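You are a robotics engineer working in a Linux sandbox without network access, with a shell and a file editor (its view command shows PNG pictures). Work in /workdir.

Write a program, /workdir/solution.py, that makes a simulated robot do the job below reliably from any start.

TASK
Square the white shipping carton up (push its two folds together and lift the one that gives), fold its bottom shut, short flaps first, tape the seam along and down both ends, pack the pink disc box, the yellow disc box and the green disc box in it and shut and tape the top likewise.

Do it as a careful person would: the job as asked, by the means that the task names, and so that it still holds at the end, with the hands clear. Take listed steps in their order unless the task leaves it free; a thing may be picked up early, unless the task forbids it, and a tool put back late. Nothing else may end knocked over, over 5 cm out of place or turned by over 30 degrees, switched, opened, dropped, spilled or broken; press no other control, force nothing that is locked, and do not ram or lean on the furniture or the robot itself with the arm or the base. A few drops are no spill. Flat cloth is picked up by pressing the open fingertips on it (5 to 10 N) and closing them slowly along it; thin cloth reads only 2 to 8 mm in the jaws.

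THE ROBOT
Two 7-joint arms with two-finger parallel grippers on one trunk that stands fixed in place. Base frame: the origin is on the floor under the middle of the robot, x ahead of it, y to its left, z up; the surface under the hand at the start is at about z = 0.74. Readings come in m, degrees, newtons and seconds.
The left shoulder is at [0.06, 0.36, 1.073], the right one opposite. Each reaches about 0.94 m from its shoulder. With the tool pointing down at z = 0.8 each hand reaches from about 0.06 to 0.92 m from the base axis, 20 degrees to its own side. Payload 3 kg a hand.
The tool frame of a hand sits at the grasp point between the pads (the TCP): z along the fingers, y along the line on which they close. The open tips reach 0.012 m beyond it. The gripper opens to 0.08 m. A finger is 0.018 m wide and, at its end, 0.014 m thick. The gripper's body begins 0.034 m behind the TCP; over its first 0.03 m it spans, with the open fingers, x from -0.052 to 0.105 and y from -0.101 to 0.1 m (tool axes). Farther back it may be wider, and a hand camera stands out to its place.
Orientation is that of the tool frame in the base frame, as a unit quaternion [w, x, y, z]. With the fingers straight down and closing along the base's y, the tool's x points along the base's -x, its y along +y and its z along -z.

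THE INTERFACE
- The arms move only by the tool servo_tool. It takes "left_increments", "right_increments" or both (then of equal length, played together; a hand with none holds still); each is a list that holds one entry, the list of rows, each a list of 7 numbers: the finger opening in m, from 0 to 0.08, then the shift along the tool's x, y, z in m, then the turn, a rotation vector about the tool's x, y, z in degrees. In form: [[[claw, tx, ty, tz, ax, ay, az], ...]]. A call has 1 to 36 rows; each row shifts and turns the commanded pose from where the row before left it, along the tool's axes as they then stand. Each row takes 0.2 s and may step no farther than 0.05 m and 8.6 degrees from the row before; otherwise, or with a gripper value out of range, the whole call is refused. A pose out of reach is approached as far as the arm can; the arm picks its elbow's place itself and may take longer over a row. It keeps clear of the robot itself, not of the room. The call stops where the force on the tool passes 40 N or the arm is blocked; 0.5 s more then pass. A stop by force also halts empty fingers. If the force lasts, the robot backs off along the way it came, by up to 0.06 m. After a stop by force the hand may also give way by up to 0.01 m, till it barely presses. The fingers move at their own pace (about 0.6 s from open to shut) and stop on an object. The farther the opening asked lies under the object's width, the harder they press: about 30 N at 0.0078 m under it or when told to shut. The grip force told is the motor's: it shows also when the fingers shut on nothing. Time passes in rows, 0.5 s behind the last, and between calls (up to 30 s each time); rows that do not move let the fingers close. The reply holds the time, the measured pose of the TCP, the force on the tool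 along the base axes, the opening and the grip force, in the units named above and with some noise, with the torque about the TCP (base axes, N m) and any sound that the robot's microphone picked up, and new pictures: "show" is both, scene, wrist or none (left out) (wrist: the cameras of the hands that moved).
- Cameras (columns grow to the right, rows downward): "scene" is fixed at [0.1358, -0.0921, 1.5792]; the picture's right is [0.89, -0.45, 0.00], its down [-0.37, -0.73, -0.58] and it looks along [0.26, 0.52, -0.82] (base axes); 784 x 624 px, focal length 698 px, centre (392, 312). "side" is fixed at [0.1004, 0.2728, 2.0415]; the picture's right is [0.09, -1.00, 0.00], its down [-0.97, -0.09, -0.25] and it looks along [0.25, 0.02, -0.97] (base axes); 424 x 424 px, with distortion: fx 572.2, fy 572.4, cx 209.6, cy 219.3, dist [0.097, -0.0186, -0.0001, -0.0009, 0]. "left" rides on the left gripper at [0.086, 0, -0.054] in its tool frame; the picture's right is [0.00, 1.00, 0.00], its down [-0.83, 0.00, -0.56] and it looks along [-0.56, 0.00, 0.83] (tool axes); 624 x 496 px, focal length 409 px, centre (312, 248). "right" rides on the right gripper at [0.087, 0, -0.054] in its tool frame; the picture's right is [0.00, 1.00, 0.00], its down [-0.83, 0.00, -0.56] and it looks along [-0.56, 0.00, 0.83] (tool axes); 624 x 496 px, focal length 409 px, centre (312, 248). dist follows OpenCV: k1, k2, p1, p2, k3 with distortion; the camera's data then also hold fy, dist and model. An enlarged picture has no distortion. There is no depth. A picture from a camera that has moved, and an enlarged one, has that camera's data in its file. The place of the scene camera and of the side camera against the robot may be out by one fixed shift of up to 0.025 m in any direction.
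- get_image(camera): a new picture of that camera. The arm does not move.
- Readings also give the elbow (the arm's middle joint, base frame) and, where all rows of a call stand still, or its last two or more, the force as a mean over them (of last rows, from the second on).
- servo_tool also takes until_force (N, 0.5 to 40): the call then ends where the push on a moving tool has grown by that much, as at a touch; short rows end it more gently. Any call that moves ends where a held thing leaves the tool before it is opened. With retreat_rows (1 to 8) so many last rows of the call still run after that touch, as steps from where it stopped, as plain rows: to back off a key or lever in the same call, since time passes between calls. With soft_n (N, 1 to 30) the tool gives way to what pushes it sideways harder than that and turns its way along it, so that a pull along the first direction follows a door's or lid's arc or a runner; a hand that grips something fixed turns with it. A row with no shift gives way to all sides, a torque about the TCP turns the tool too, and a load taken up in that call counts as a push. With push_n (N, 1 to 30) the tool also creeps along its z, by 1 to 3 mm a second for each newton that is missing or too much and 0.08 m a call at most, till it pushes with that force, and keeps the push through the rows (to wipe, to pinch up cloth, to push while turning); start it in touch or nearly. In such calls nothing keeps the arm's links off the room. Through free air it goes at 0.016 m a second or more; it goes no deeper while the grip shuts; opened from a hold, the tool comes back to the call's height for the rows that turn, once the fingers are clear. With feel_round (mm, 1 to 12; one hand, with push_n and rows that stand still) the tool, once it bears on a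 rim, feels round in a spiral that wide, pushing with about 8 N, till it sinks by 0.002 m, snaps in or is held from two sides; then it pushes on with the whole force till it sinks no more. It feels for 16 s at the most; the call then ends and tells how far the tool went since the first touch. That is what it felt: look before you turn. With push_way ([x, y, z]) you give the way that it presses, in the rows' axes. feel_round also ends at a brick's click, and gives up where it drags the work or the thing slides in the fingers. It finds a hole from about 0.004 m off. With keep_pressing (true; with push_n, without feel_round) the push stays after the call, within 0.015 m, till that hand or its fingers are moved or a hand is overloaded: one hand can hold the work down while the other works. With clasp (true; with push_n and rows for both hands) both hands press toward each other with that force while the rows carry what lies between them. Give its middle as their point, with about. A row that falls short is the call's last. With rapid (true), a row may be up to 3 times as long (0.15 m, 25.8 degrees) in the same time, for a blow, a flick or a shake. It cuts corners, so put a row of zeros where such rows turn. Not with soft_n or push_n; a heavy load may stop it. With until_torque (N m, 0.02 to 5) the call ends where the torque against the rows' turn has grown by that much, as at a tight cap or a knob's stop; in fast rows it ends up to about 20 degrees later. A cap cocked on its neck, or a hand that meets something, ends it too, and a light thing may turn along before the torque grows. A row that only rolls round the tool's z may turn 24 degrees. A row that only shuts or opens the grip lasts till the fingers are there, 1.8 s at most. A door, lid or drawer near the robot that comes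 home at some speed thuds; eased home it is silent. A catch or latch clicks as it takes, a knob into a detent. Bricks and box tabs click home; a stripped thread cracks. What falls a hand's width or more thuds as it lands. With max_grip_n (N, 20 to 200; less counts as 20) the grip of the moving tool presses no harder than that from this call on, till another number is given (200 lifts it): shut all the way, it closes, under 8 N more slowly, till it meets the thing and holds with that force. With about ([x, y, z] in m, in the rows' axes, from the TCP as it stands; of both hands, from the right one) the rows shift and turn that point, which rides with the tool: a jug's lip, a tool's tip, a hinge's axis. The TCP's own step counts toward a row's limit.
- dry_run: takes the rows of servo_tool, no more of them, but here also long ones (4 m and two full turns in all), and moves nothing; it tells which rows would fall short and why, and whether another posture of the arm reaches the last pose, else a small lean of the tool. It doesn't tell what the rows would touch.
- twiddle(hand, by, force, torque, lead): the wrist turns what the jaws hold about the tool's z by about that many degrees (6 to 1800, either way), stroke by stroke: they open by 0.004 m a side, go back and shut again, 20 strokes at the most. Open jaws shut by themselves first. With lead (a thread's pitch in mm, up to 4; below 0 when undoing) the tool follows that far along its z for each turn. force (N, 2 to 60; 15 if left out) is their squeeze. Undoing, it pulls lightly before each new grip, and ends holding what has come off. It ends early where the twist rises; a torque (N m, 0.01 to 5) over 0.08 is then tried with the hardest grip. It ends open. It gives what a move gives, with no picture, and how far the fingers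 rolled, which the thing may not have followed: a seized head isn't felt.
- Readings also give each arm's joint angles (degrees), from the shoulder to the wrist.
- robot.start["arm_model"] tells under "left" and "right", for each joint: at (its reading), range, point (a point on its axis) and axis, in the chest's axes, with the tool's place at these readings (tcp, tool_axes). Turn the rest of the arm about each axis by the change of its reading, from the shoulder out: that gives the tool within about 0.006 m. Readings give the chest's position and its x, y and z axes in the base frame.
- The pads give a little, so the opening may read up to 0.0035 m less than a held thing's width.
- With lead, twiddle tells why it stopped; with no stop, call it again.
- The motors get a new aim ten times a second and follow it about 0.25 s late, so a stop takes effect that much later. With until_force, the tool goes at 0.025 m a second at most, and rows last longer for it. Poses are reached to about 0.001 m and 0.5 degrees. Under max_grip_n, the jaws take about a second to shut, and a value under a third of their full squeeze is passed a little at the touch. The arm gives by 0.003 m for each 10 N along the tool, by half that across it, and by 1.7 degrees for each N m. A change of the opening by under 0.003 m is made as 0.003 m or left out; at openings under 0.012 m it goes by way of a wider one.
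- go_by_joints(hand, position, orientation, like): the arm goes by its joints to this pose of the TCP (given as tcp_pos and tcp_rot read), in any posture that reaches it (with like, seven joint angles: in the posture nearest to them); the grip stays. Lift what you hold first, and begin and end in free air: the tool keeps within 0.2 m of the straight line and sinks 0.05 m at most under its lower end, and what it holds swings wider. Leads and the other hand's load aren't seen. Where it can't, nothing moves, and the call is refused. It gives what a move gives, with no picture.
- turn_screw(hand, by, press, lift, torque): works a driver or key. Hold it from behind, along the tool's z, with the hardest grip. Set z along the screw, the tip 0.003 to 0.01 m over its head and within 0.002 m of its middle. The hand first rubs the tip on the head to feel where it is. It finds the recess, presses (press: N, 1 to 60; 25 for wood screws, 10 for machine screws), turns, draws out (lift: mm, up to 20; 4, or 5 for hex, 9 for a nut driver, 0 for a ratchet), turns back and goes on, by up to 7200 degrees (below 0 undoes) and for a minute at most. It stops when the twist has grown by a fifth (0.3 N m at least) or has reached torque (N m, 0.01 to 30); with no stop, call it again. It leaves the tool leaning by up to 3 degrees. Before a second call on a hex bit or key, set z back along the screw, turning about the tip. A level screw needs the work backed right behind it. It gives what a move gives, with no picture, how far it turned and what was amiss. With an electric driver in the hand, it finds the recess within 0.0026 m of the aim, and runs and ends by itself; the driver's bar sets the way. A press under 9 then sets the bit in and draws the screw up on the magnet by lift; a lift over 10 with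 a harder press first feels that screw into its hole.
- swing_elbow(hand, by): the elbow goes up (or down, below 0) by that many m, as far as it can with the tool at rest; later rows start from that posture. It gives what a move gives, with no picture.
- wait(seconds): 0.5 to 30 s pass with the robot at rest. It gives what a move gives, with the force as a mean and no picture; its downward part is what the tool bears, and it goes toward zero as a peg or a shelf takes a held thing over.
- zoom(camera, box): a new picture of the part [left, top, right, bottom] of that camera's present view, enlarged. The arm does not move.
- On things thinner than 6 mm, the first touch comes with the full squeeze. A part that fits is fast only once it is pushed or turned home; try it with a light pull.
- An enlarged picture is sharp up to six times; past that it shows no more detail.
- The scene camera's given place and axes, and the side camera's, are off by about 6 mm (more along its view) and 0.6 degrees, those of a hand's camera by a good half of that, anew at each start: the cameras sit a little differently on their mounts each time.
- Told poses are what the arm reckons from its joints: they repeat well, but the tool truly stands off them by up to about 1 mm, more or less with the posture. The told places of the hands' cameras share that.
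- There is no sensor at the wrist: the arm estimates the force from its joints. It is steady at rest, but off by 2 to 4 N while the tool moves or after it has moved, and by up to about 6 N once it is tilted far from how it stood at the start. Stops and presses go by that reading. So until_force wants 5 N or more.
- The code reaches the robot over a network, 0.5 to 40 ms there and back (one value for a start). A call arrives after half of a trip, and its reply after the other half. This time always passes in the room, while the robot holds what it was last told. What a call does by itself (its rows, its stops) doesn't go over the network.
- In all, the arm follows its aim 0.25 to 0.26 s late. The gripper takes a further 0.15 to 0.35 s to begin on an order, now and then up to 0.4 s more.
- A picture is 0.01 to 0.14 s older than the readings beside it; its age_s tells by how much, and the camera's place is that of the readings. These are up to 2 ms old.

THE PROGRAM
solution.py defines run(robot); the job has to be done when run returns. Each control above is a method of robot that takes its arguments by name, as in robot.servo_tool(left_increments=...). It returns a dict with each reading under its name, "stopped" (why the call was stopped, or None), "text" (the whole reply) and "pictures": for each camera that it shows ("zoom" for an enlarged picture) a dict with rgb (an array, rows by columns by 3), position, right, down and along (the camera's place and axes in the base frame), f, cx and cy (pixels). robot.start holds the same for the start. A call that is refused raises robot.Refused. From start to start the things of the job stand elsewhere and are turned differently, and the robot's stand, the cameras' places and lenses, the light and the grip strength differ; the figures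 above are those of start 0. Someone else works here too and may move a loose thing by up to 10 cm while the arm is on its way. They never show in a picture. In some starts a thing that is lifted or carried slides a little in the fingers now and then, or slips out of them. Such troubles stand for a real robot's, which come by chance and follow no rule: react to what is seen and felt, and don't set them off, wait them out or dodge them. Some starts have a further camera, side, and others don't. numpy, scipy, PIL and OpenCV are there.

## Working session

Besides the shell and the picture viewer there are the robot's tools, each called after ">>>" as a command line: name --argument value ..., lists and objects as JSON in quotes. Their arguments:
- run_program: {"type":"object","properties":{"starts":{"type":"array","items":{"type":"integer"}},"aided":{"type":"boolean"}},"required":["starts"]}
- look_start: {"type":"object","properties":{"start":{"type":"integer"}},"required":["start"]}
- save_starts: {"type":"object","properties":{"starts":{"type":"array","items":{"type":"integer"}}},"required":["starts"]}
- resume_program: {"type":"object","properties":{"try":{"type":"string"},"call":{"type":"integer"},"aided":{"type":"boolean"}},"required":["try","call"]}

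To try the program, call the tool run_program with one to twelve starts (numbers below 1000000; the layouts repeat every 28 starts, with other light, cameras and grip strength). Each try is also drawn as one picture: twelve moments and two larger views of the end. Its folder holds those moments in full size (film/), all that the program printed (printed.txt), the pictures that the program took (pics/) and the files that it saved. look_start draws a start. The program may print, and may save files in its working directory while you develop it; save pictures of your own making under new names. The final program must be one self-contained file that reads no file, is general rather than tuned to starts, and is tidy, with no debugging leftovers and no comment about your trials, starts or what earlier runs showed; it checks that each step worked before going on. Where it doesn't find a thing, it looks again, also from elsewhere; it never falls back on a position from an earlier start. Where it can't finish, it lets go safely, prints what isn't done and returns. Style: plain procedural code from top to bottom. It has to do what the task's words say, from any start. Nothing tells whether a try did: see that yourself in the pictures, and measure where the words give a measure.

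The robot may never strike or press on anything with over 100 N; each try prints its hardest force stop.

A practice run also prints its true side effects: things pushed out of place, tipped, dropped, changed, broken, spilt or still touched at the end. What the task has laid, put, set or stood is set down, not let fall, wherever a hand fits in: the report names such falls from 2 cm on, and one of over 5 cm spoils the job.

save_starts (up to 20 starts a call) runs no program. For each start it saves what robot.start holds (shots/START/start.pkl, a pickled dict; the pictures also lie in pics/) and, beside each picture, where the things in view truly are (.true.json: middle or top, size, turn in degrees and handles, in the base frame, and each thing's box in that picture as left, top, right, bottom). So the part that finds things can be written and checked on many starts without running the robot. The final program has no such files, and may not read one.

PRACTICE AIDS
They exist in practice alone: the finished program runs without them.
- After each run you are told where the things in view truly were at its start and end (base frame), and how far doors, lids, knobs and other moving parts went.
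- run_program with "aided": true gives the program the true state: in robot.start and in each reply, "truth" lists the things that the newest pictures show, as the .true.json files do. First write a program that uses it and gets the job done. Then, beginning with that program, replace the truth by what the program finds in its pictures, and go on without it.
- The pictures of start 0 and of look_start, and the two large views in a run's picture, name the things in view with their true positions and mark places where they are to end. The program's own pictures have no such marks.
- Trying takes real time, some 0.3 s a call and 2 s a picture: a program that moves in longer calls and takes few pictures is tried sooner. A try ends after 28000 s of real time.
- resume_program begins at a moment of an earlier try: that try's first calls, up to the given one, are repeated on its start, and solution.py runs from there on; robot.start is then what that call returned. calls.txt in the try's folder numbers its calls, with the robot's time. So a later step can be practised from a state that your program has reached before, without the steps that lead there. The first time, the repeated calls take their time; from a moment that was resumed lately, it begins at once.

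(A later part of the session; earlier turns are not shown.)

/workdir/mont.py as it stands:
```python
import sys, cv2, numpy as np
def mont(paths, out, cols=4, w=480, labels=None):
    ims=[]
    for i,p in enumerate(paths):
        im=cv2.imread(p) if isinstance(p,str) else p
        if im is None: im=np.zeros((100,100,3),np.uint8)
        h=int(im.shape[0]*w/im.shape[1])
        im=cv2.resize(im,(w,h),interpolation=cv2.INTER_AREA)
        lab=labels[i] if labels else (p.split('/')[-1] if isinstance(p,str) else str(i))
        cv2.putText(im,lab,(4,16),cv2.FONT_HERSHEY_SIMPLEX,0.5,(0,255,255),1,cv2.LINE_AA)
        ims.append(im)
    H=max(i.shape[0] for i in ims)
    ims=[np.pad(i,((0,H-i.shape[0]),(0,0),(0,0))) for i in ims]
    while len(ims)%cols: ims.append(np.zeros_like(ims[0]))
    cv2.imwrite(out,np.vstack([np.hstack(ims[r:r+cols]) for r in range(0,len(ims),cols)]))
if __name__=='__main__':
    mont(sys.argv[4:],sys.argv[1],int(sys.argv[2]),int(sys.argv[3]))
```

View /workdir/v/a.png

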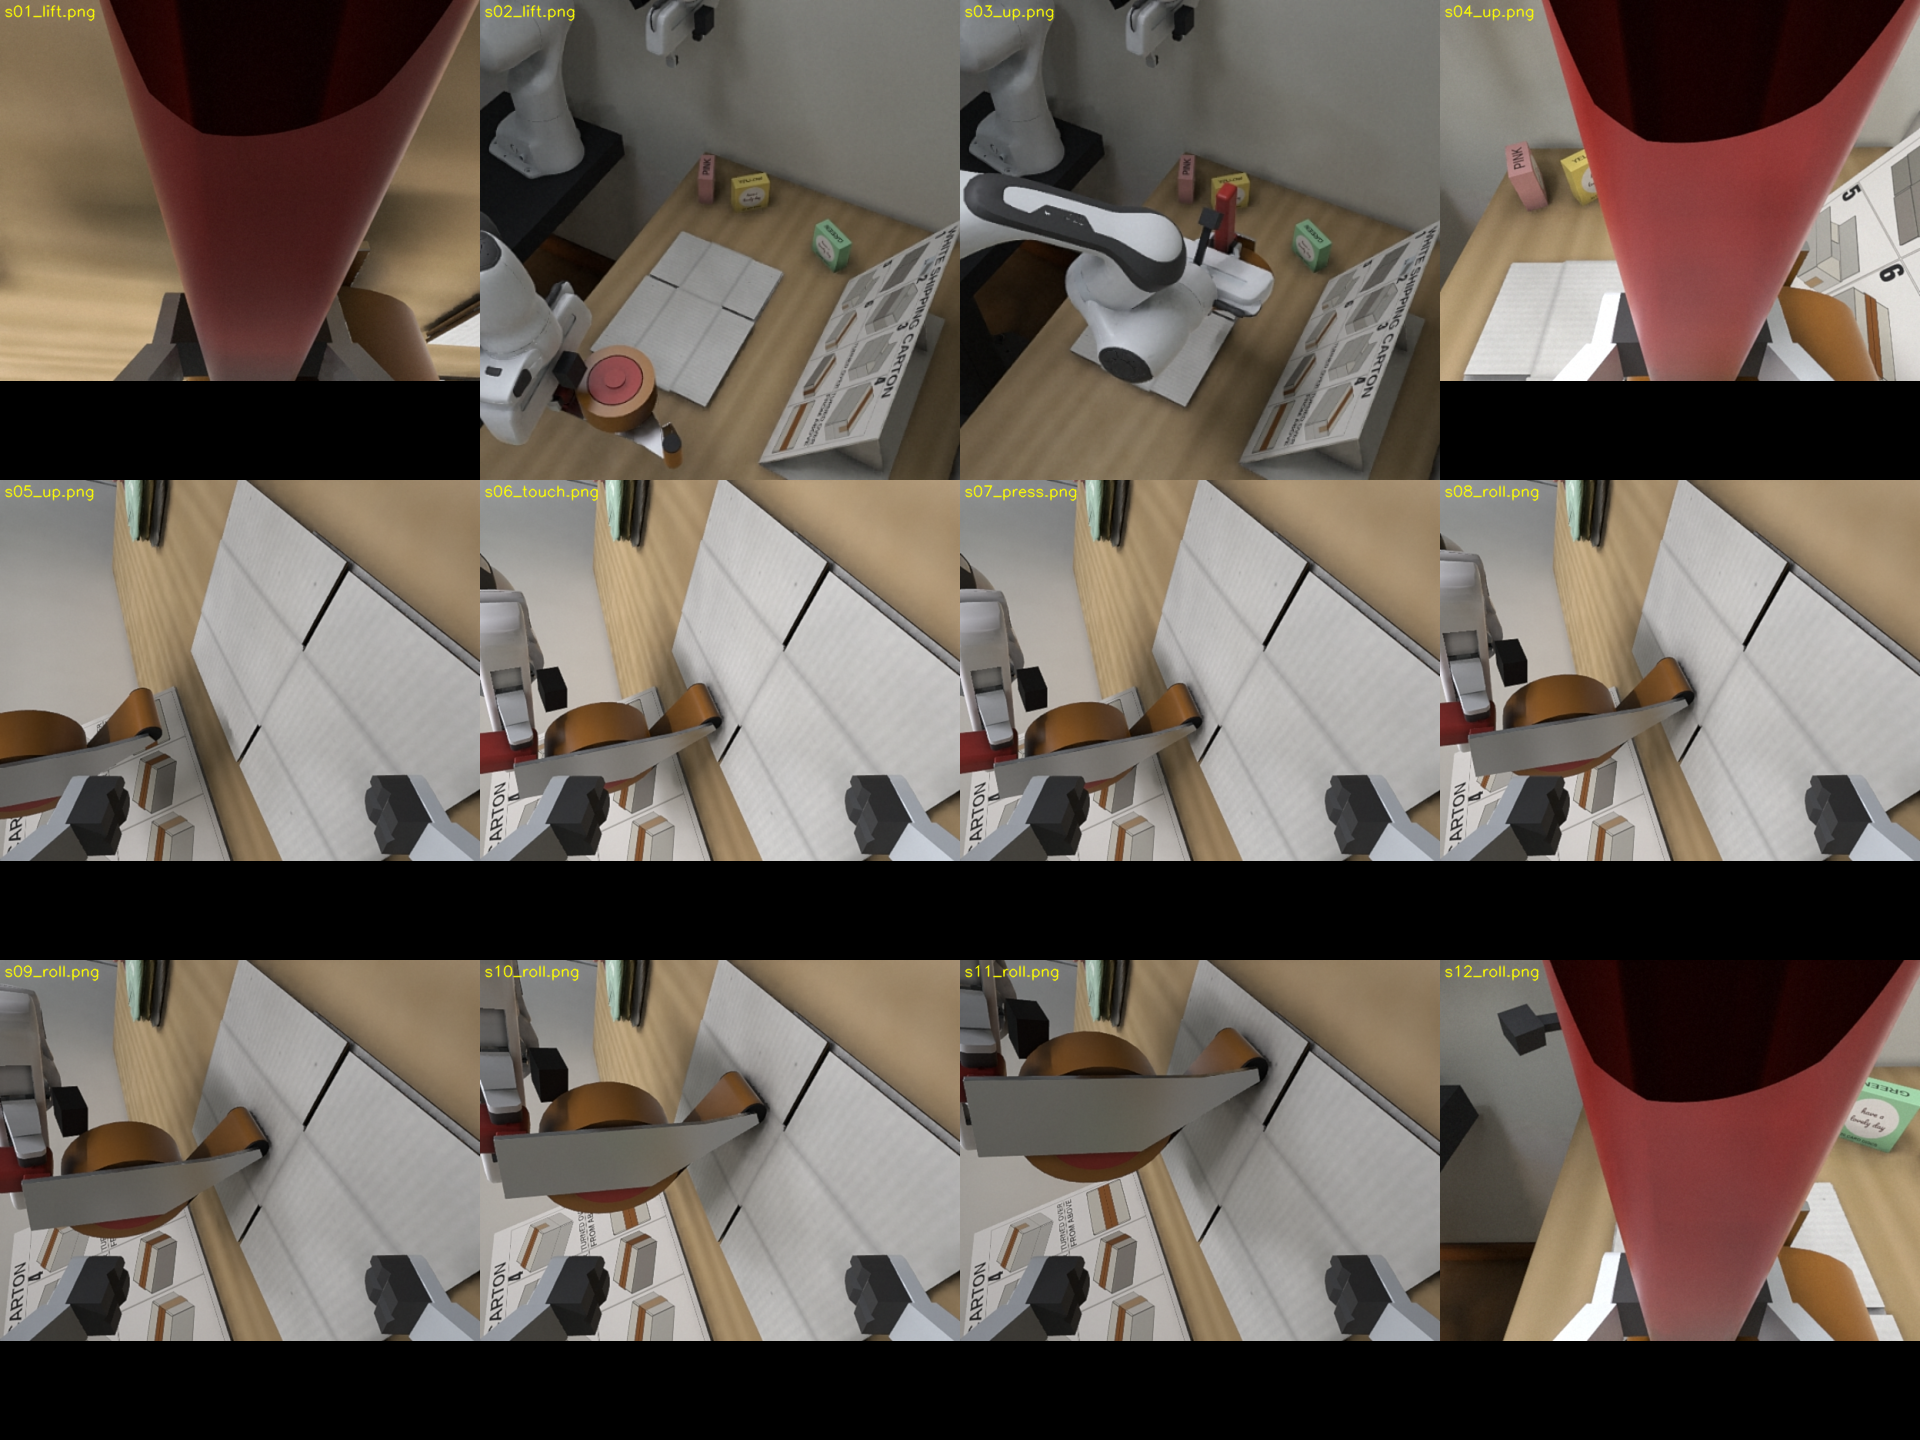

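```bash
cd /workdir; ls; ls src runs; cat src/lib0.py; cat mk.sh show.sh
```

```text
kin.py
mk.sh
mont.py
ortho.py
pics
runs
shots
show.sh
solution.py
src
start0
v
runs:
003_start0
004_start0
005_start22
006_start22
007_start22
008_start22
009_start22
010_start22
011_start22
012_start22

src:
e1.py
e2.py
lib0.py
import numpy as np, cv2, pickle
from scipy.spatial.transform import Rotation as Rot

S = {}
_LOG = open('log.txt','w')
def print(*a):
    _LOG.write(' '.join(str(x) for x in a)+'\n'); _LOG.flush()
X, Y, Z = np.eye(3)
def Rq(q): return Rot.from_quat([q[1], q[2], q[3], q[0]]).as_matrix()
def qR(R):
    x, y, z, w = Rot.from_matrix(R).as_quat(); return [float(w), float(x), float(y), float(z)]
def rot(axis, deg):
    a = np.array(axis, float); return Rot.from_rotvec(a / np.linalg.norm(a) * np.radians(deg)).as_matrix()
def unit(v):
    v = np.array(v, float); return v / np.linalg.norm(v)
def frame(z, y=None, x=None):
    z = unit(z)
    if y is not None:
        y = np.array(y, float); y = unit(y - z * (y @ z)); x = np.cross(y, z)
    else:
        x = np.array(x, float); x = unit(x - z * (x @ z)); y = np.cross(z, x)
    return np.column_stack([x, y, z])
def sin(d): return np.sin(np.radians(d))
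def cos(d): return np.cos(np.radians(d))
DOWN = frame([0, 0, -1], [0, 1, 0])
def init(robot):
    S['robot'] = robot; S['last'] = robot.start; S['n'] = 0
    for h in ('left', 'right'):
        S[h] = [np.array(robot.start[h + '_tcp_pos']), Rq(robot.start[h + '_tcp_rot']), min(0.08, robot.start[h + '_gripper_width'])]
        if robot.start[h + '_finger_force'] > 10: S[h][2] = 0.0
def meas(h):
    r = S['last']; return np.array(r[h + '_tcp_pos']), Rq(r[h + '_tcp_rot'])
def sync(h):
    S[h][0], S[h][1] = meas(h)
def go(left=None, right=None, step=0.04, turn=8.0, hold=0, tag='', **kw):
    """left/right: a waypoint (p,R[,g]) or list of them"""
    paths = {h: (w if isinstance(w, list) else [w]) for h, w in (('left', left), ('right', right)) if w is not None}
    m = max(len(w) for w in paths.values())
    cur = {h: list(S[h]) for h in paths}; rows = {h: [] for h in paths}; poses = {h: [] for h in paths}
    for k in range(m):
        seg = {}; n = 1
        for h, w in paths.items():
            wp = w[min(k, len(w) - 1)]; p0, R0, g0 = cur[h]
            p = p0 if wp[0] is None else np.array(wp[0], float); R = R0 if wp[1] is None else wp[1]; g = wp[2] if len(wp) > 2 else g0
            rv = Rot.from_matrix(R0.T @ R).as_rotvec()
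            n = int(max(n, np.ceil(np.linalg.norm(p - p0) / step - 1e-6), np.ceil(np.degrees(np.linalg.norm(rv)) / turn - 1e-6)))
            seg[h] = (p0, R0, p, rv, g); cur[h] = [p, R, g]
        for h, (p0, R0, p, rv, g) in seg.items():
            pa, Ra = p0, R0
            for i in range(1, n + 1):
                pb = p0 + (p - p0) * i / n; Rb = R0 @ Rot.from_rotvec(rv * i / n).as_matrix()
                rows[h].append([float(v) for v in (g, *(Ra.T @ (pb - pa)), *np.degrees(Rot.from_matrix(Ra.T @ Rb).as_rotvec()))]); pa, Ra = pb, Rb
                poses[h].append([pb, Rb, g])
    for h in paths:
        for _ in range(hold): rows[h].append([float(cur[h][2])] + [0.0] * 6); poses[h].append(poses[h][-1])
    N = len(next(iter(rows.values())))
    show = kw.pop('show', None)
    for k in range(0, N, 36):
        a = dict(kw)
        if show and k + 36 >= N: a['show'] = show
        r = S['robot'].servo_tool(**{h + '_increments': [rows[h][k:k + 36]] for h in paths}, **a); S['last'] = r
        for h in paths: S[h] = list(poses[h][min(k + 35, N - 1)])
        if r['stopped'] or 'commanded pose' in r['text'] or 'push_n' in kw or 'soft_n' in kw:
            for h in paths: sync(h)
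            if r['stopped']: break
    report(tag, paths)
    return r
KNOWN = ('time_s', 'left_', 'right_', 'chest', 'left joints allow', 'right joints allow', 'stops so far')
def report(tag, hands):
    r = S['last']; s = '[%s] t=%.1f' % (tag, r['time_s'])
    for h in hands:
        e = (meas(h)[0] - S[h][0]) * 1000
        s += ' | %s p=%s e=%s F=%s T=%s g=%.4f/%.0f' % (h[0].upper(), np.round(meas(h)[0], 3).tolist(), np.round(e, 1).tolist(), r[h + '_ft_force'], r[h + '_torque'], r[h + '_gripper_width'], r[h + '_finger_force'])
        if S.get('joints'): s += ' q=%s' % np.round(r[h + '_joint angles']).astype(int).tolist()
    print(s)
    for l in r['text'].split('\n'):
        if not l.startswith(KNOWN): print('     !!', l)
def save(name, pic):
    cv2.imwrite(name + '.png', pic['rgb'][:, :, ::-1]); pickle.dump(pic, open(name + '.pkl', 'wb'))
def truth(r=None):
    r = r or S['last']; T = {}
    for t in r.get('truth') or []: T[t['name'].replace('white shipping carton', 'C').strip()] = t
    return T
def snap(tag='', cam='scene', full=False):
    r = S['robot'].get_image(camera=cam); T = truth(r); S['n'] += 1
    save('s%02d_%s' % (S['n'], tag), r['pictures'][cam])
    s = '   <%s>' % tag
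    for k, t in T.items():
        if 'now' in t: s += ' %s=%.0f' % (''.join(w[0] for w in k.split()[1:]), t['now'])
    for k, t in T.items():
        if 'now' not in t and k in S.get('watch',('C',)): s += ' | %s %s yaw %s tilt %s %s' % (k, t.get('centre', t.get('top')), t.get('yaw'), t.get('tilt'), t.get('foot_top_z', ''))
    print(s)
    if full: print(r.get('truth'))
    return T
CAM_P = np.array([0.0865, 0, -0.054])
CAM_R = np.column_stack([[0, 1, 0], [-0.828, 0, -0.5607], [-0.5607, 0, 0.828]])
def cam_pose(eye, target, right):
    Rc = frame(np.array(target, float) - eye, x=right); R = Rc @ CAM_R.T
    return np.array(eye) - R @ CAM_P, R
def zoom_at(h, P, half, name):
    p, R = meas(h); d = (R @ CAM_R).T @ (np.array(P) - p - R @ CAM_P)
    u, v = 312 + 409 * d[0] / d[2], 248 + 409 * d[1] / d[2]
    r = S['robot'].zoom(camera=h, box=[max(0, int(u - half)), max(0, int(v - half * .8)), min(624, int(u + half)), min(496, int(v + half * .8))]); save(name, r['pictures']['zoom'])
def tipat(P, R, g=None, off=(0, 0, 0.012)):
    p = np.array(P, float) - R @ np.array(off)
    return (p, R) if g is None else (p, R, g)
ROLLER = np.array([0.141,-0.0505,0.0])
def grasp_rel(beta, gx=-0.036, gz=0.002, sgn=-1):
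    return np.array([gx,-0.0185,gz]), frame([sin(beta),0,-cos(beta)], x=sgn*np.array([cos(beta),0,sin(beta)]))
def gun_R(travel, lean):
    t = unit(travel); gz = np.cross(-Z, -t)
    return rot(np.cross(Z, t), lean) @ np.column_stack([-Z, -t, gz])
def gun_tool(P, Rg, rel):
    return (np.array(P) + Rg @ (rel[0] - ROLLER), Rg @ rel[1], 0.0)
#!/bin/bash
cat src/lib0.py "$@" > solution.py
#!/bin/bash
# show.sh [cols] [w] : montage of the s*.png of the newest run
R=$(ls -d runs/* | tail -1); python3 mont.py v/a.png ${1:-4} ${2:-480} $R/s[0-9]*.png; cut -c1-${3:-330} $R/log.txt
```

```bash
cd /workdir; cat src/e2.py; cat src/e1.py; cat kin.py; cat ortho.py
```

```text
def run(robot):
    init(robot); S['watch']=('red tape gun',); S['joints']=1
    G = np.array([0.589,-0.186,0.769]); Rg = rot(Z,10)
    rel = grasp_rel(12, gx=-0.035)
    p, R = G + Rg@rel[0], Rg@rel[1]
    go(cam_pose([0.42,0.40,0.95],[0.58,0.15,0.76],[-0.8,-0.5,0]) if 0 else ([0.4,0.42,1.1],DOWN), (p+0.1*Z, R, 0.045))
    go(right=(p, R), step=0.015, tag='at')
    go(right=(p,R,0.0), hold=4, tag='grip')
    go(right=(p+0.03*Z,R), step=0.005, hold=2, tag='lift'); snap('lift','right')
    go(right=(p+0.2*Z,R), step=0.012, tag='lift'); snap('lift','side')
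    t = unit([-1,0,0])
    go(right=gun_tool([0.65,0.10,0.85], gun_R(t,0), rel), turn=4, tag='up', hold=2); snap('up','side'); snap('up','right')
    go(left=cam_pose([0.40,0.30,0.90],[0.60,0.10,0.76],[-1,1,0])); snap('up','left')
    go(right=gun_tool([0.65,0.10,0.78], gun_R(t,0), rel), step=0.01, hold=2, tag='near')
    go(right=gun_tool([0.65,0.10,0.755], gun_R(t,0), rel), step=0.002, until_force=5, tag='touch'); snap('touch','left')
    p,R,_=S['right']
    go(right=(p-0.002*Z,R), hold=3, tag='press'); snap('press','left')
    for i in range(4):
        go(right=(p-0.002*Z+0.04*(i+1)*t,R), step=0.005, hold=2, tag='roll'); snap('roll','left')
    snap('roll','right')
def run(robot):
    init(robot)
    C = np.array([0.57,0.19,0.74]); u = -Y; w = X
    PL = C - 0.1*u; PR = C + 0.24*u
    first=True
    for tl, tr, zl, zr in ((0,0,0.0005,0.001),(5,0,0.001,0.007),(5,-10,0.001,0.005)):
        print('---', tl, tr, zl, zr)
        RL = frame(-Z*cos(tl) + u*sin(tl), x=u); RR = frame(-Z*cos(tr) - u*sin(tr), x=u)
        if first: go((PL - 0.03*u + 0.25*Z, RL, 0.04), (PR + 0.03*u + 0.2*Z, RR, 0.04)); first=False
        go(tipat(PL - 0.02*u + 0.02*Z, RL), tipat(PR + 0.02*u + 0.02*Z, RR), step=0.02)
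        go([tipat(PL - 0.02*u + zl*Z, RL),tipat(PL - 0.009*u + zl*Z, RL)], tipat(PR + 0.02*u + zr*Z, RR), tag='down', step=0.005)
        go(right=(S['right'][0]-0.04*u, RR), step=0.0015, until_force=6, tag='touch')
        p0 = S['right'][0].copy()
        for du, dz in ((0.006,0.0),(0.008,0.008),(0.014,0.016),(0.022,0.024)):
            go((None,None),(p0-du*u+dz*Z,RR), hold=2, step=0.003, tag='push'); T=snap('p','left')
        if T['C left wall']['now']>5: break
        go(right=[(p0,RR),(p0+0.02*u,RR)], step=0.005)
    p=S['right'][0]
import numpy as np, pickle
from scipy.spatial.transform import Rotation as Rot
import os
_src=open('/workdir/src/lib0.py').read().replace("open('log.txt','w')","open('/dev/null','w')")
_p=print
exec(_src); print=_p
AM = pickle.load(open('/workdir/shots/0/start.pkl','rb'))['arm_model']
CH = np.array([0,0,1.073])
def rodr(a,t):
    K=np.array([[0,-a[2],a[1]],[a[2],0,-a[0]],[-a[1],a[0],0]]); return np.eye(3)+np.sin(t)*K+(1-np.cos(t))*K@K
def fk(h,q):
    m=AM[h]; R=np.eye(3); t=np.zeros(3); pts=[]; axs=[]
    for i in range(7):
        a=unit(m['axis'][i]); p=np.array(m['point'][i])
        pts.append(R@p+t+CH); axs.append(R@a)
        Ri=rodr(a,np.radians(q[i]-m['at'][i])); t=t+R@(p-Ri@p); R=R@Ri
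    return R@np.array(m['tcp'])+t+CH, R@np.array(m['tool_axes']).T, np.array(pts), np.array(axs)
def ik(h,p,R,q0,it=60,null=0.05):
    rg=np.array(AM[h]['range']); q=np.array(q0,float); mid=rg.mean(1); half=(rg[:,1]-rg[:,0])/2
    for k in range(it):
        pp,RR,pts,axs=fk(h,q)
        e=np.r_[p-pp, 0.3*Rot.from_matrix(R@RR.T).as_rotvec()]
        J=np.vstack([np.cross(axs,pp-pts).T,0.3*axs.T])
        Ji=J.T@np.linalg.inv(J@J.T+1e-4*np.eye(6))
        s=(q-mid)/half; g=-(s**5*3+0.1*s*np.array([0.3,0,1.5,0,0.3,0,0]))
        dq=Ji@e+(np.eye(7)-Ji@J)@g*(null if k<it-5 else 0)
        dq*=min(1,0.3/np.abs(dq).max()) if np.abs(dq).max()>0 else 0
        q=np.clip(q+np.degrees(dq),rg[:,0],rg[:,1])
    pp,RR,pts,axs=fk(h,q)
    return q, np.linalg.norm(p-pp)+0.3*np.linalg.norm(Rot.from_matrix(R@RR.T).as_rotvec()), pts
def track(h,wps,q0,verbose=True):
    q=np.array(q0,float); p0,R0,_,_=fk(h,q); rg=np.array(AM[h]['range'])
    for wp in wps:
        p,R=np.array(wp[0]),wp[1]; rv=Rot.from_matrix(R0.T@R).as_rotvec()
        n=int(max(1,np.linalg.norm(p-p0)/0.03,np.linalg.norm(rv)/0.12)); worst=0; mm=999; fast=0
        for i in range(1,n+1):
            qn,e,pts=ik(h,p0+(p-p0)*i/n,R0@Rot.from_rotvec(rv*i/n).as_matrix(),q,12); fast=max(fast,np.abs(qn-q).max()); q=qn
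            worst=max(worst,e); mm=min(mm,np.minimum(q-rg[:,0],rg[:,1]-q).min())
        if verbose: print('  q',np.round(q).astype(int).tolist(),'err %.4f margin %.0f maxdq %.0f'%(worst,mm,fast),'elbow',np.round(pts[3],2),'wrist',np.round(pts[4],2))
        p0,R0=p,R
    return q
import pickle, numpy as np, cv2
def ortho(pic, origin, ax, ay, xr, yr, res=0.0005, grid=0.02):
    """resample pic on the plane origin + a*ax + b*ay; a to the right, b up"""
    a=np.arange(xr[0],xr[1],res); b=np.arange(yr[1],yr[0],-res)
    P=np.array(origin)+a[None,:,None]*np.array(ax)+b[:,None,None]*np.array(ay)-pic['position']
    d=P@pic['along']; u=pic['cx']+pic['f']*(P@pic['right'])/d; v=pic['cy']+pic['f']*(P@pic['down'])/d
    im=cv2.remap(np.ascontiguousarray(pic['rgb'][:,:,::-1]),(u-.5).astype(np.float32),(v-.5).astype(np.float32),cv2.INTER_LINEAR)
    if grid:
        ov=im.copy()
        for g in np.arange(np.ceil(xr[0]/grid)*grid,xr[1],grid):
            x=int(round((g-xr[0])/res)); cv2.line(ov,(x,0),(x,im.shape[0]),(0,255,0),1)
        for g in np.arange(np.ceil(yr[0]/grid)*grid,yr[1],grid):
            y=int(round((yr[1]-g)/res)); cv2.line(ov,(0,y),(im.shape[1],y),(0,255,0),1)
        im=cv2.addWeighted(im,0.75,ov,0.25,0)
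        for g in np.arange(np.ceil(xr[0]/grid)*grid,xr[1],grid):
            cv2.putText(im,'%d'%round(g*1000),(int(round((g-xr[0])/res))+1,10),0,0.35,(0,255,255),1)
        for g in np.arange(np.ceil(yr[0]/grid)*grid,yr[1],grid):
            cv2.putText(im,'%d'%round(g*1000),(0,int(round((yr[1]-g)/res))-1),0,0.35,(0,255,255),1)
    return im
def L(p): return pickle.load(open(p,'rb'))
```

```bash
cd /workdir; ls shots/22 shots/22/pics; cat shots/22/pics/*scene.true.json; cat runs/012_start22/log.txt | cut -c1-300; ls runs/012_start22 runs/012_start22/film
```

```text
shots/22:
pics
start.pkl

shots/22/pics:
000_left.json
000_left.png
000_left.true.json
000_right.json
000_right.png
000_right.true.json
000_scene.json
000_scene.png
000_scene.true.json
000_side.json
000_side.png
000_side.true.json
{"time_s": 0.0, "things": [{"name": "white shipping carton", "centre": [0.57, 0.19, 0.741], "size": [0.2, 0.1, 0.003], "yaw": -90.0, "tilt": 0, "foot_top_z": [0.74, 0.743]}, {"name": "disc box", "centre": [0.439, 0.422, 0.778], "size": [0.076, 0.032, 0.076], "yaw": 115.0, "tilt": 0, "foot_top_z": [0.74, 0.816], "box": [263, 224, 312, 294]}, {"name": "white shipping carton inside", "top": [0.525, 0.19, 0.813], "size": [0.188, 0.128], "yaw": -90.0}, {"name": "disc box", "centre": [0.542, 0.429, 0.778], "size": [0.076, 0.032, 0.076], "yaw": 42.0, "tilt": 0, "foot_top_z": [0.74, 0.816], "box": [329, 212, 376, 282]}, {"name": "disc box", "centre": [0.754, 0.37, 0.778], "size": [0.076, 0.032, 0.076], "yaw": 150.0, "tilt": 0, "foot_top_z": [0.74, 0.816], "box": [468, 219, 524, 278]}, {"name": "white shipping carton back bottom flap", "centre": [0.485, 0.05, 0.75], "handles": [[0.457, 0.018, 0.75]], "moves": "turns", "axis": [0.0, -1.0, 0.0], "pivot": [0.52, 0.05, 0.75], "now": 0.0, "shut_open":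 [90.0, 0.0], "box": [330, 390, 428, 533]}, {"name": "white shipping carton right bottom flap", "centre": [0.488, 0.02, 0.744], "handles": [[0.461, 0.042, 0.743]], "moves": "turns", "axis": [0.0, 1.0, -0.03], "pivot": [0.523, 0.02, 0.744], "now": -0.0, "shut_open": [90.0, 0.0], "box": [367, 519, 428, 534]}, {"name": "white shipping carton back wall", "centre": [0.57, 0.05, 0.75], "moves": "turns", "axis": [-1.0, 0.0, 0.0], "pivot": [0.57, -0.05, 0.748], "now": 178.0, "shut_open": [90.0, 0.0], "box": [383, 374, 517, 521]}, {"name": "white shipping carton right wall", "centre": [0.57, 0.02, 0.744], "moves": "turns", "axis": [-1.0, 0.0, 0.0], "pivot": [0.57, 0.09, 0.743], "now": 2.0, "shut_open": [90.0, 0.0], "box": [431, 503, 513, 522]}, {"name": "white shipping carton back top flap", "centre": [0.655, 0.05, 0.75], "handles": [[0.683, 0.05, 0.75]], "moves": "turns", "axis": [0.0, 1.0, 0.0], "pivot": [0.62, 0.05, 0.75], "now": 0.0, "shut_open": [90.0, 0.0], "box": [459, 367, 574, 499]}, {"name": "white shipping carton right top flap", "centre": [0.652, 0.02, 0.744], "handles": [[0.679, 0.02, 0.744]], "moves": "turns", "axis": [0.0, -1.0, 0.03], "pivot": [0.616, 0.02, 0.744], "now": -0.0, "shut_open": [90.0, 0.0], "box": [517, 487, 571, 500]}, {"name": "red tape gun", "centre": [0.589, -0.186, 0.769], "size": [0.307, 0.125, 0.058], "yaw": 10.0, "tilt": 0, "foot_top_z": [0.74, 0.798], "handles": [[0.5, -0.219, 0.769]], "box": [492, 527, 720, 624]}, {"name": "white shipping carton front bottom flap", "centre": [0.485, 0.19, 0.741], "handles": [[0.457, 0.222, 0.741]], "moves": "turns", "axis": [0.0, 1.0, 0.0], "pivot": [0.52, 0.19, 0.741], "now": 0.0, "shut_open": [90.0, 0.0], "box": [311, 333, 382, 438]}, {"name": "white shipping carton left bottom flap", "centre": [0.488, 0.22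, 0.747], "handles": [[0.461, 0.198, 0.748]], "moves": "turns", "axis": [0.0, -1.0, 0.03], "pivot": [0.523, 0.22, 0.747], "now": 0.0, "shut_open": [90.0, 0.0], "box": [313, 323, 385, 398]}, {"name": "white shipping carton left wall", "centre": [0.57, 0.22, 0.747], "moves": "turns", "axis": [-1.0, 0.0, 0.0], "pivot": [0.57, 0.15, 0.748], "now": 2.0, "shut_open": [90.0, 0.0], "box": [361, 311, 456, 388]}, {"name": "white shipping carton front top flap", "centre": [0.655, 0.19, 0.741], "handles": [[0.683, 0.19, 0.741]], "moves": "turns", "axis": [0.0, -1.0, 0.0], "pivot": [0.62, 0.19, 0.741], "now": 0.0, "shut_open": [90.0, 0.0], "box": [458, 306, 506, 376]}]}[] t=2.5 | L p=[0.4, 0.42, 1.1] e=[-0.2, 0.3, 0.5] F=[0.4, 0.3, 0.0] T=[-0.12, 0.07, 0.04] g=0.0801/0 q=[5, -39, -13, 150, -9, 69, -2] | R p=[0.557, -0.211, 0.871] e=[-0.4, -0.4, 0.4] F=[0.5, -0.3, 0.0] T=[-0.05, 0.26, 0.12] g=0.0451/0 q=[20, 12, -4, 142, -3, 14, 10]
[at] t=4.4 | R p=[0.558, -0.211, 0.771] e=[0.1, -0.3, 0.2] F=[-0.9, 0.6, 0.9] T=[-0.15, 0.11, 0.0] g=0.0451/0 q=[20, 29, -3, 138, -2, 1, 10]
[grip] t=6.5 | R p=[0.558, -0.21, 0.771] e=[-0.0, -0.2, 0.3] F=[-0.6, 2.0, 1.0] T=[-0.13, 0.32, 0.09] g=0.0218/31 q=[20, 29, -3, 138, -3, 1, 10]
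[lift] t=8.7 | R p=[0.557, -0.21, 0.8] e=[-0.3, 0.3, -0.5] F=[-0.7, -0.1, -4.0] T=[-0.04, 0.39, -0.08] g=0.0218/30 q=[20, 24, -3, 140, -3, 5, 10]
   <lift> rw=2 rbf=-0 rtf=-0 bw=178 bbf=0 btf=0 fbf=0 lbf=0 ftf=0 lw=2 | red tape gun [0.589, -0.187, 0.798] yaw 10.0 tilt 0 [0.769, 0.828]
[lift] t=12.2 | R p=[0.558, -0.211, 0.971] e=[-0.2, -0.5, -0.1] F=[-0.6, 0.0, -3.8] T=[-0.28, 0.29, 0.09] g=0.0218/31 q=[20, -1, -3, 140, -3, 30, 10]
   <lift> rw=2 rbf=-0 rtf=-0 bw=178 bbf=0 btf=0 lbf=0 fbf=0 lw=2 | red tape gun [0.589, -0.188, 0.968] yaw 10.0 tilt 0 [0.938, 0.998]
[up] t=19.7 | R p=[0.682, 0.098, 1.025] e=[0.2, 0.1, -0.7] F=[0.2, -2.5, -5.4] T=[0.01, 0.3, 0.17] g=0.0218/31 q=[17, 37, 12, 90, 90, 58, 55]
   <up> btf=0 rtf=-0 ftf=0 bw=178 ltf=0 rw=2 lw=2 bbf=0 rbf=-0 | red tape gun [0.699, 0.101, 0.991] yaw -162.0 tilt 90 [0.837, 1.144]
   <up> btf=0 rtf=-0 ftf=0 bw=178 ltf=0 rw=2 lw=2 bbf=0 rbf=-0 | red tape gun [0.699, 0.101, 0.991] yaw -153.0 tilt 90 [0.837, 1.144]
[] t=22.2 | L p=[0.486, 0.275, 0.867] e=[0.0, 0.0, 0.0] F=[3.6, -2.2, -1.3] T=[-0.04, 0.15, -0.14] g=0.0801/0 q=[26, 20, -36, 143, 84, 79, -53]
     !! stopped in row 9 (left hand): the force on the tool passed its limit at 40 N (the readings are from after the stop); the commanded pose is now the measured one
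   <up> lbf=0 fbf=0 lw=2 ltf=0 ftf=0 bbf=0 bw=178 btf=0 rbf=-0 rtf=-0 | red tape gun [0.699, 0.102, 0.991] yaw -177.0 tilt 90 [0.837, 1.145]
[near] t=24.6 | R p=[0.681, 0.098, 0.955] e=[-0.6, 0.1, -0.6] F=[1.0, -2.8, -5.3] T=[0.17, 0.31, 0.38] g=0.0218/31 q=[16, 43, 13, 89, 92, 57, 49]
[touch] t=27.5 | R p=[0.682, 0.098, 0.939] e=[0.0, 0.0, 0.0] F=[-0.1, -2.3, -5.2] T=[0.4, 0.3, 0.13] g=0.0218/32 q=[16, 45, 13, 88, 92, 57, 48]
     !! stopped in row 12 (right hand): the force on the tool changed by as much as was asked; the commanded pose now lies on the row's line, as far along as the tool got
   <touch> lbf=0 fbf=-0 lw=2 btf=0 ltf=0 rtf=-0 ftf=0 bw=178 rw=2 | red tape gun [0.699, 0.101, 0.904] yaw -171.0 tilt 90 [0.75, 1.058]
[press] t=28.9 | R p=[0.681, 0.099, 0.939] e=[-0.9, 0.1, 1.8] F=[1.0, -2.5, 0.0] T=[0.35, 0.42, 0.14] g=0.0218/31 q=[16, 45, 13, 88, 92, 57, 48]
   <press> lbf=0 fbf=-0 lw=2 btf=0 ltf=0 rtf=-0 ftf=0 bw=178 rw=2 | red tape gun [0.699, 0.101, 0.904] yaw -171.0 tilt 90 [0.75, 1.058]
[roll] t=31.4 | R p=[0.642, 0.098, 0.939] e=[-0.1, -0.7, 2.1] F=[0.8, -1.6, 4.3] T=[0.03, 0.41, 0.21] g=0.0218/32 q=[15, 40, 15, 97, 95, 56, 43]
   <roll> lbf=0 fbf=-0 lw=2 btf=0 bw=178 rtf=-0 ltf=0 ftf=0 rw=2 bbf=0 | red tape gun [0.659, 0.101, 0.904] yaw 165.0 tilt 90 [0.75, 1.058]
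[roll] t=34.0 | R p=[0.602, 0.098, 0.939] e=[-0.5, 0.0, 2.0] F=[1.9, -2.1, 4.4] T=[0.16, 0.39, 0.33] g=0.0218/31 q=[15, 35, 16, 105, 99, 55, 39]
   <roll> lbf=0 fbf=0 lw=2 bw=178 btf=0 ltf=0 rw=2 rtf=-0 ftf=0 bbf=0 | red tape gun [0.619, 0.101, 0.904] yaw 171.0 tilt 90 [0.75, 1.058]
[roll] t=36.5 | R p=[0.562, 0.098, 0.939] e=[-0.3, -0.1, 2.0] F=[2.1, -3.2, 5.4] T=[0.06, 0.44, 0.18] g=0.0218/31 q=[15, 31, 18, 113, 103, 55, 35]
   <roll> lbf=0 fbf=0 lw=2 bw=178 bbf=0 rw=2 ltf=0 btf=0 rbf=0 ftf=0 | red tape gun [0.579, 0.101, 0.904] yaw 176.0 tilt 90 [0.75, 1.058]
[roll] t=39.1 | R p=[0.521, 0.098, 0.939] e=[-1.4, -0.3, 1.8] F=[1.8, -1.2, 1.7] T=[0.14, 0.45, 0.37] g=0.0218/30 q=[15, 27, 20, 120, 107, 55, 31]
   <roll> lbf=0 fbf=0 lw=2 bbf=0 bw=178 ltf=0 rbf=-0 rw=2 ftf=0 btf=0 | red tape gun [0.538, 0.101, 0.904] yaw 175.0 tilt 90 [0.75, 1.058]
   <roll> lbf=0 fbf=0 lw=2 bbf=0 bw=178 ltf=0 rbf=-0 rw=2 ftf=0 btf=0 | red tape gun [0.538, 0.101, 0.904] yaw 175.0 tilt 90 [0.75, 1.058]
runs/012_start22:
calls.txt
film
film.png
log.txt
pics
printed.txt
s01_lift.pkl
s01_lift.png
s02_lift.pkl
s02_lift.png
s03_up.pkl
s03_up.png
s04_up.pkl
s04_up.png
s05_up.pkl
s05_up.png
s06_touch.pkl
s06_touch.png
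s07_press.pkl
s07_press.png
s08_roll.pkl
s08_roll.png
s09_roll.pkl
s09_roll.png
s10_roll.pkl
s10_roll.png
s11_roll.pkl
s11_roll.png
s12_roll.pkl
s12_roll.png
solution.py

runs/012_start22/film:
00_0s.png
01_7s.png
02_7s.png
03_12s.png
04_20s.png
05_20s.png
06_28s.png
07_28s.png
08_34s.png
09_39s.png
10_39s.png
11_39s.png
```

View /workdir/start0/pics/000_scene.png

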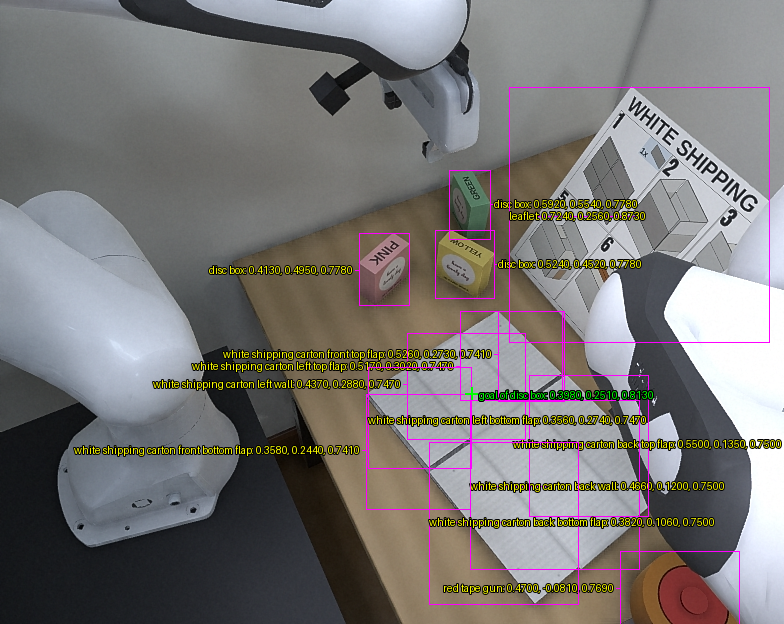

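```bash
cd /workdir; ls -la v | head -60; ls runs/00[3-9]*/ runs/01[01]*/ | grep -v pkl | head -120
```

```text
total 6976
drwxr-xr-x 2 agent agent    4096 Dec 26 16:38 .
drwxr-xr-x 8 agent agent    4096 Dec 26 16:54 ..
-rw-r--r-- 1 agent agent 3035512 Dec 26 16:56 a.png
-rw-r--r-- 1 agent agent 4092941 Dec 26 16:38 b.png
runs/003_start0/:
calls.txt
carton_side.png
film
film.png
gun_side.png
gun_side2.png
gun_top.png
gun_top2.png
gun_top3.png
leaflet.png
leaflet2.png
pics
printed.txt
solution.py

runs/004_start0/:
calls.txt
film
film.png
gun_all.png
held.png
nose0.png
nose1.png
nose2.png
nose3.png
nose_top.png
pics
printed.txt
solution.py

runs/005_start22/:
calls.txt
film
film.png
pics
printed.txt
s01_down.png
s02_touch.png
s03_a15.png
s04_a30.png
s05_a50.png
s06_a70.png
s07_rel.png
s08_rel10.png
solution.py

runs/006_start22/:
calls.txt
film
film.png
log.txt
pics
printed.txt
s00_handx.png
s00_handy.png
s01_down.png
s02_touch.png
s03_a10.png
s04_a20.png
s05_a30.png
s06_a45.png
s07_rel.png
s08_rel10.png
solution.py

runs/007_start22/:
calls.txt
film
film.png
log.txt
pics
printed.txt
s01_down.png
s02_touch.png
s03_a10.png
s04_a20.png
s05_a30.png
s06_a45.png
s07_rel.png
s08_rel10.png
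solution.py

runs/008_start22/:
calls.txt
film
film.png
log.txt
pics
printed.txt
s01_touch.png
s02_a6.png
s03_a12.png
s04_a20.png
s05_a30.png
s06_a45.png
s07_rel.png
s08_rel10.png
solution.py

runs/009_start22/:
calls.txt
film
film.png
log.txt
pics
printed.txt
s01_pre.png
s02_a4.png
s03_a8.png
s04_a12.png
s05_a20.png
s06_a30.png
s07_a45.png
s08_rel.png
solution.py

runs/010_start22/:
calls.txt
film
```

```bash
cd /workdir; python3 mont.py v/a.png 3 600 runs/003_start0/gun_top.png runs/003_start0/gun_side.png runs/004_start0/nose_top.png runs/004_start0/nose0.png runs/004_start0/nose2.png runs/003_start0/leaflet.png
```

```text
(no output)
```

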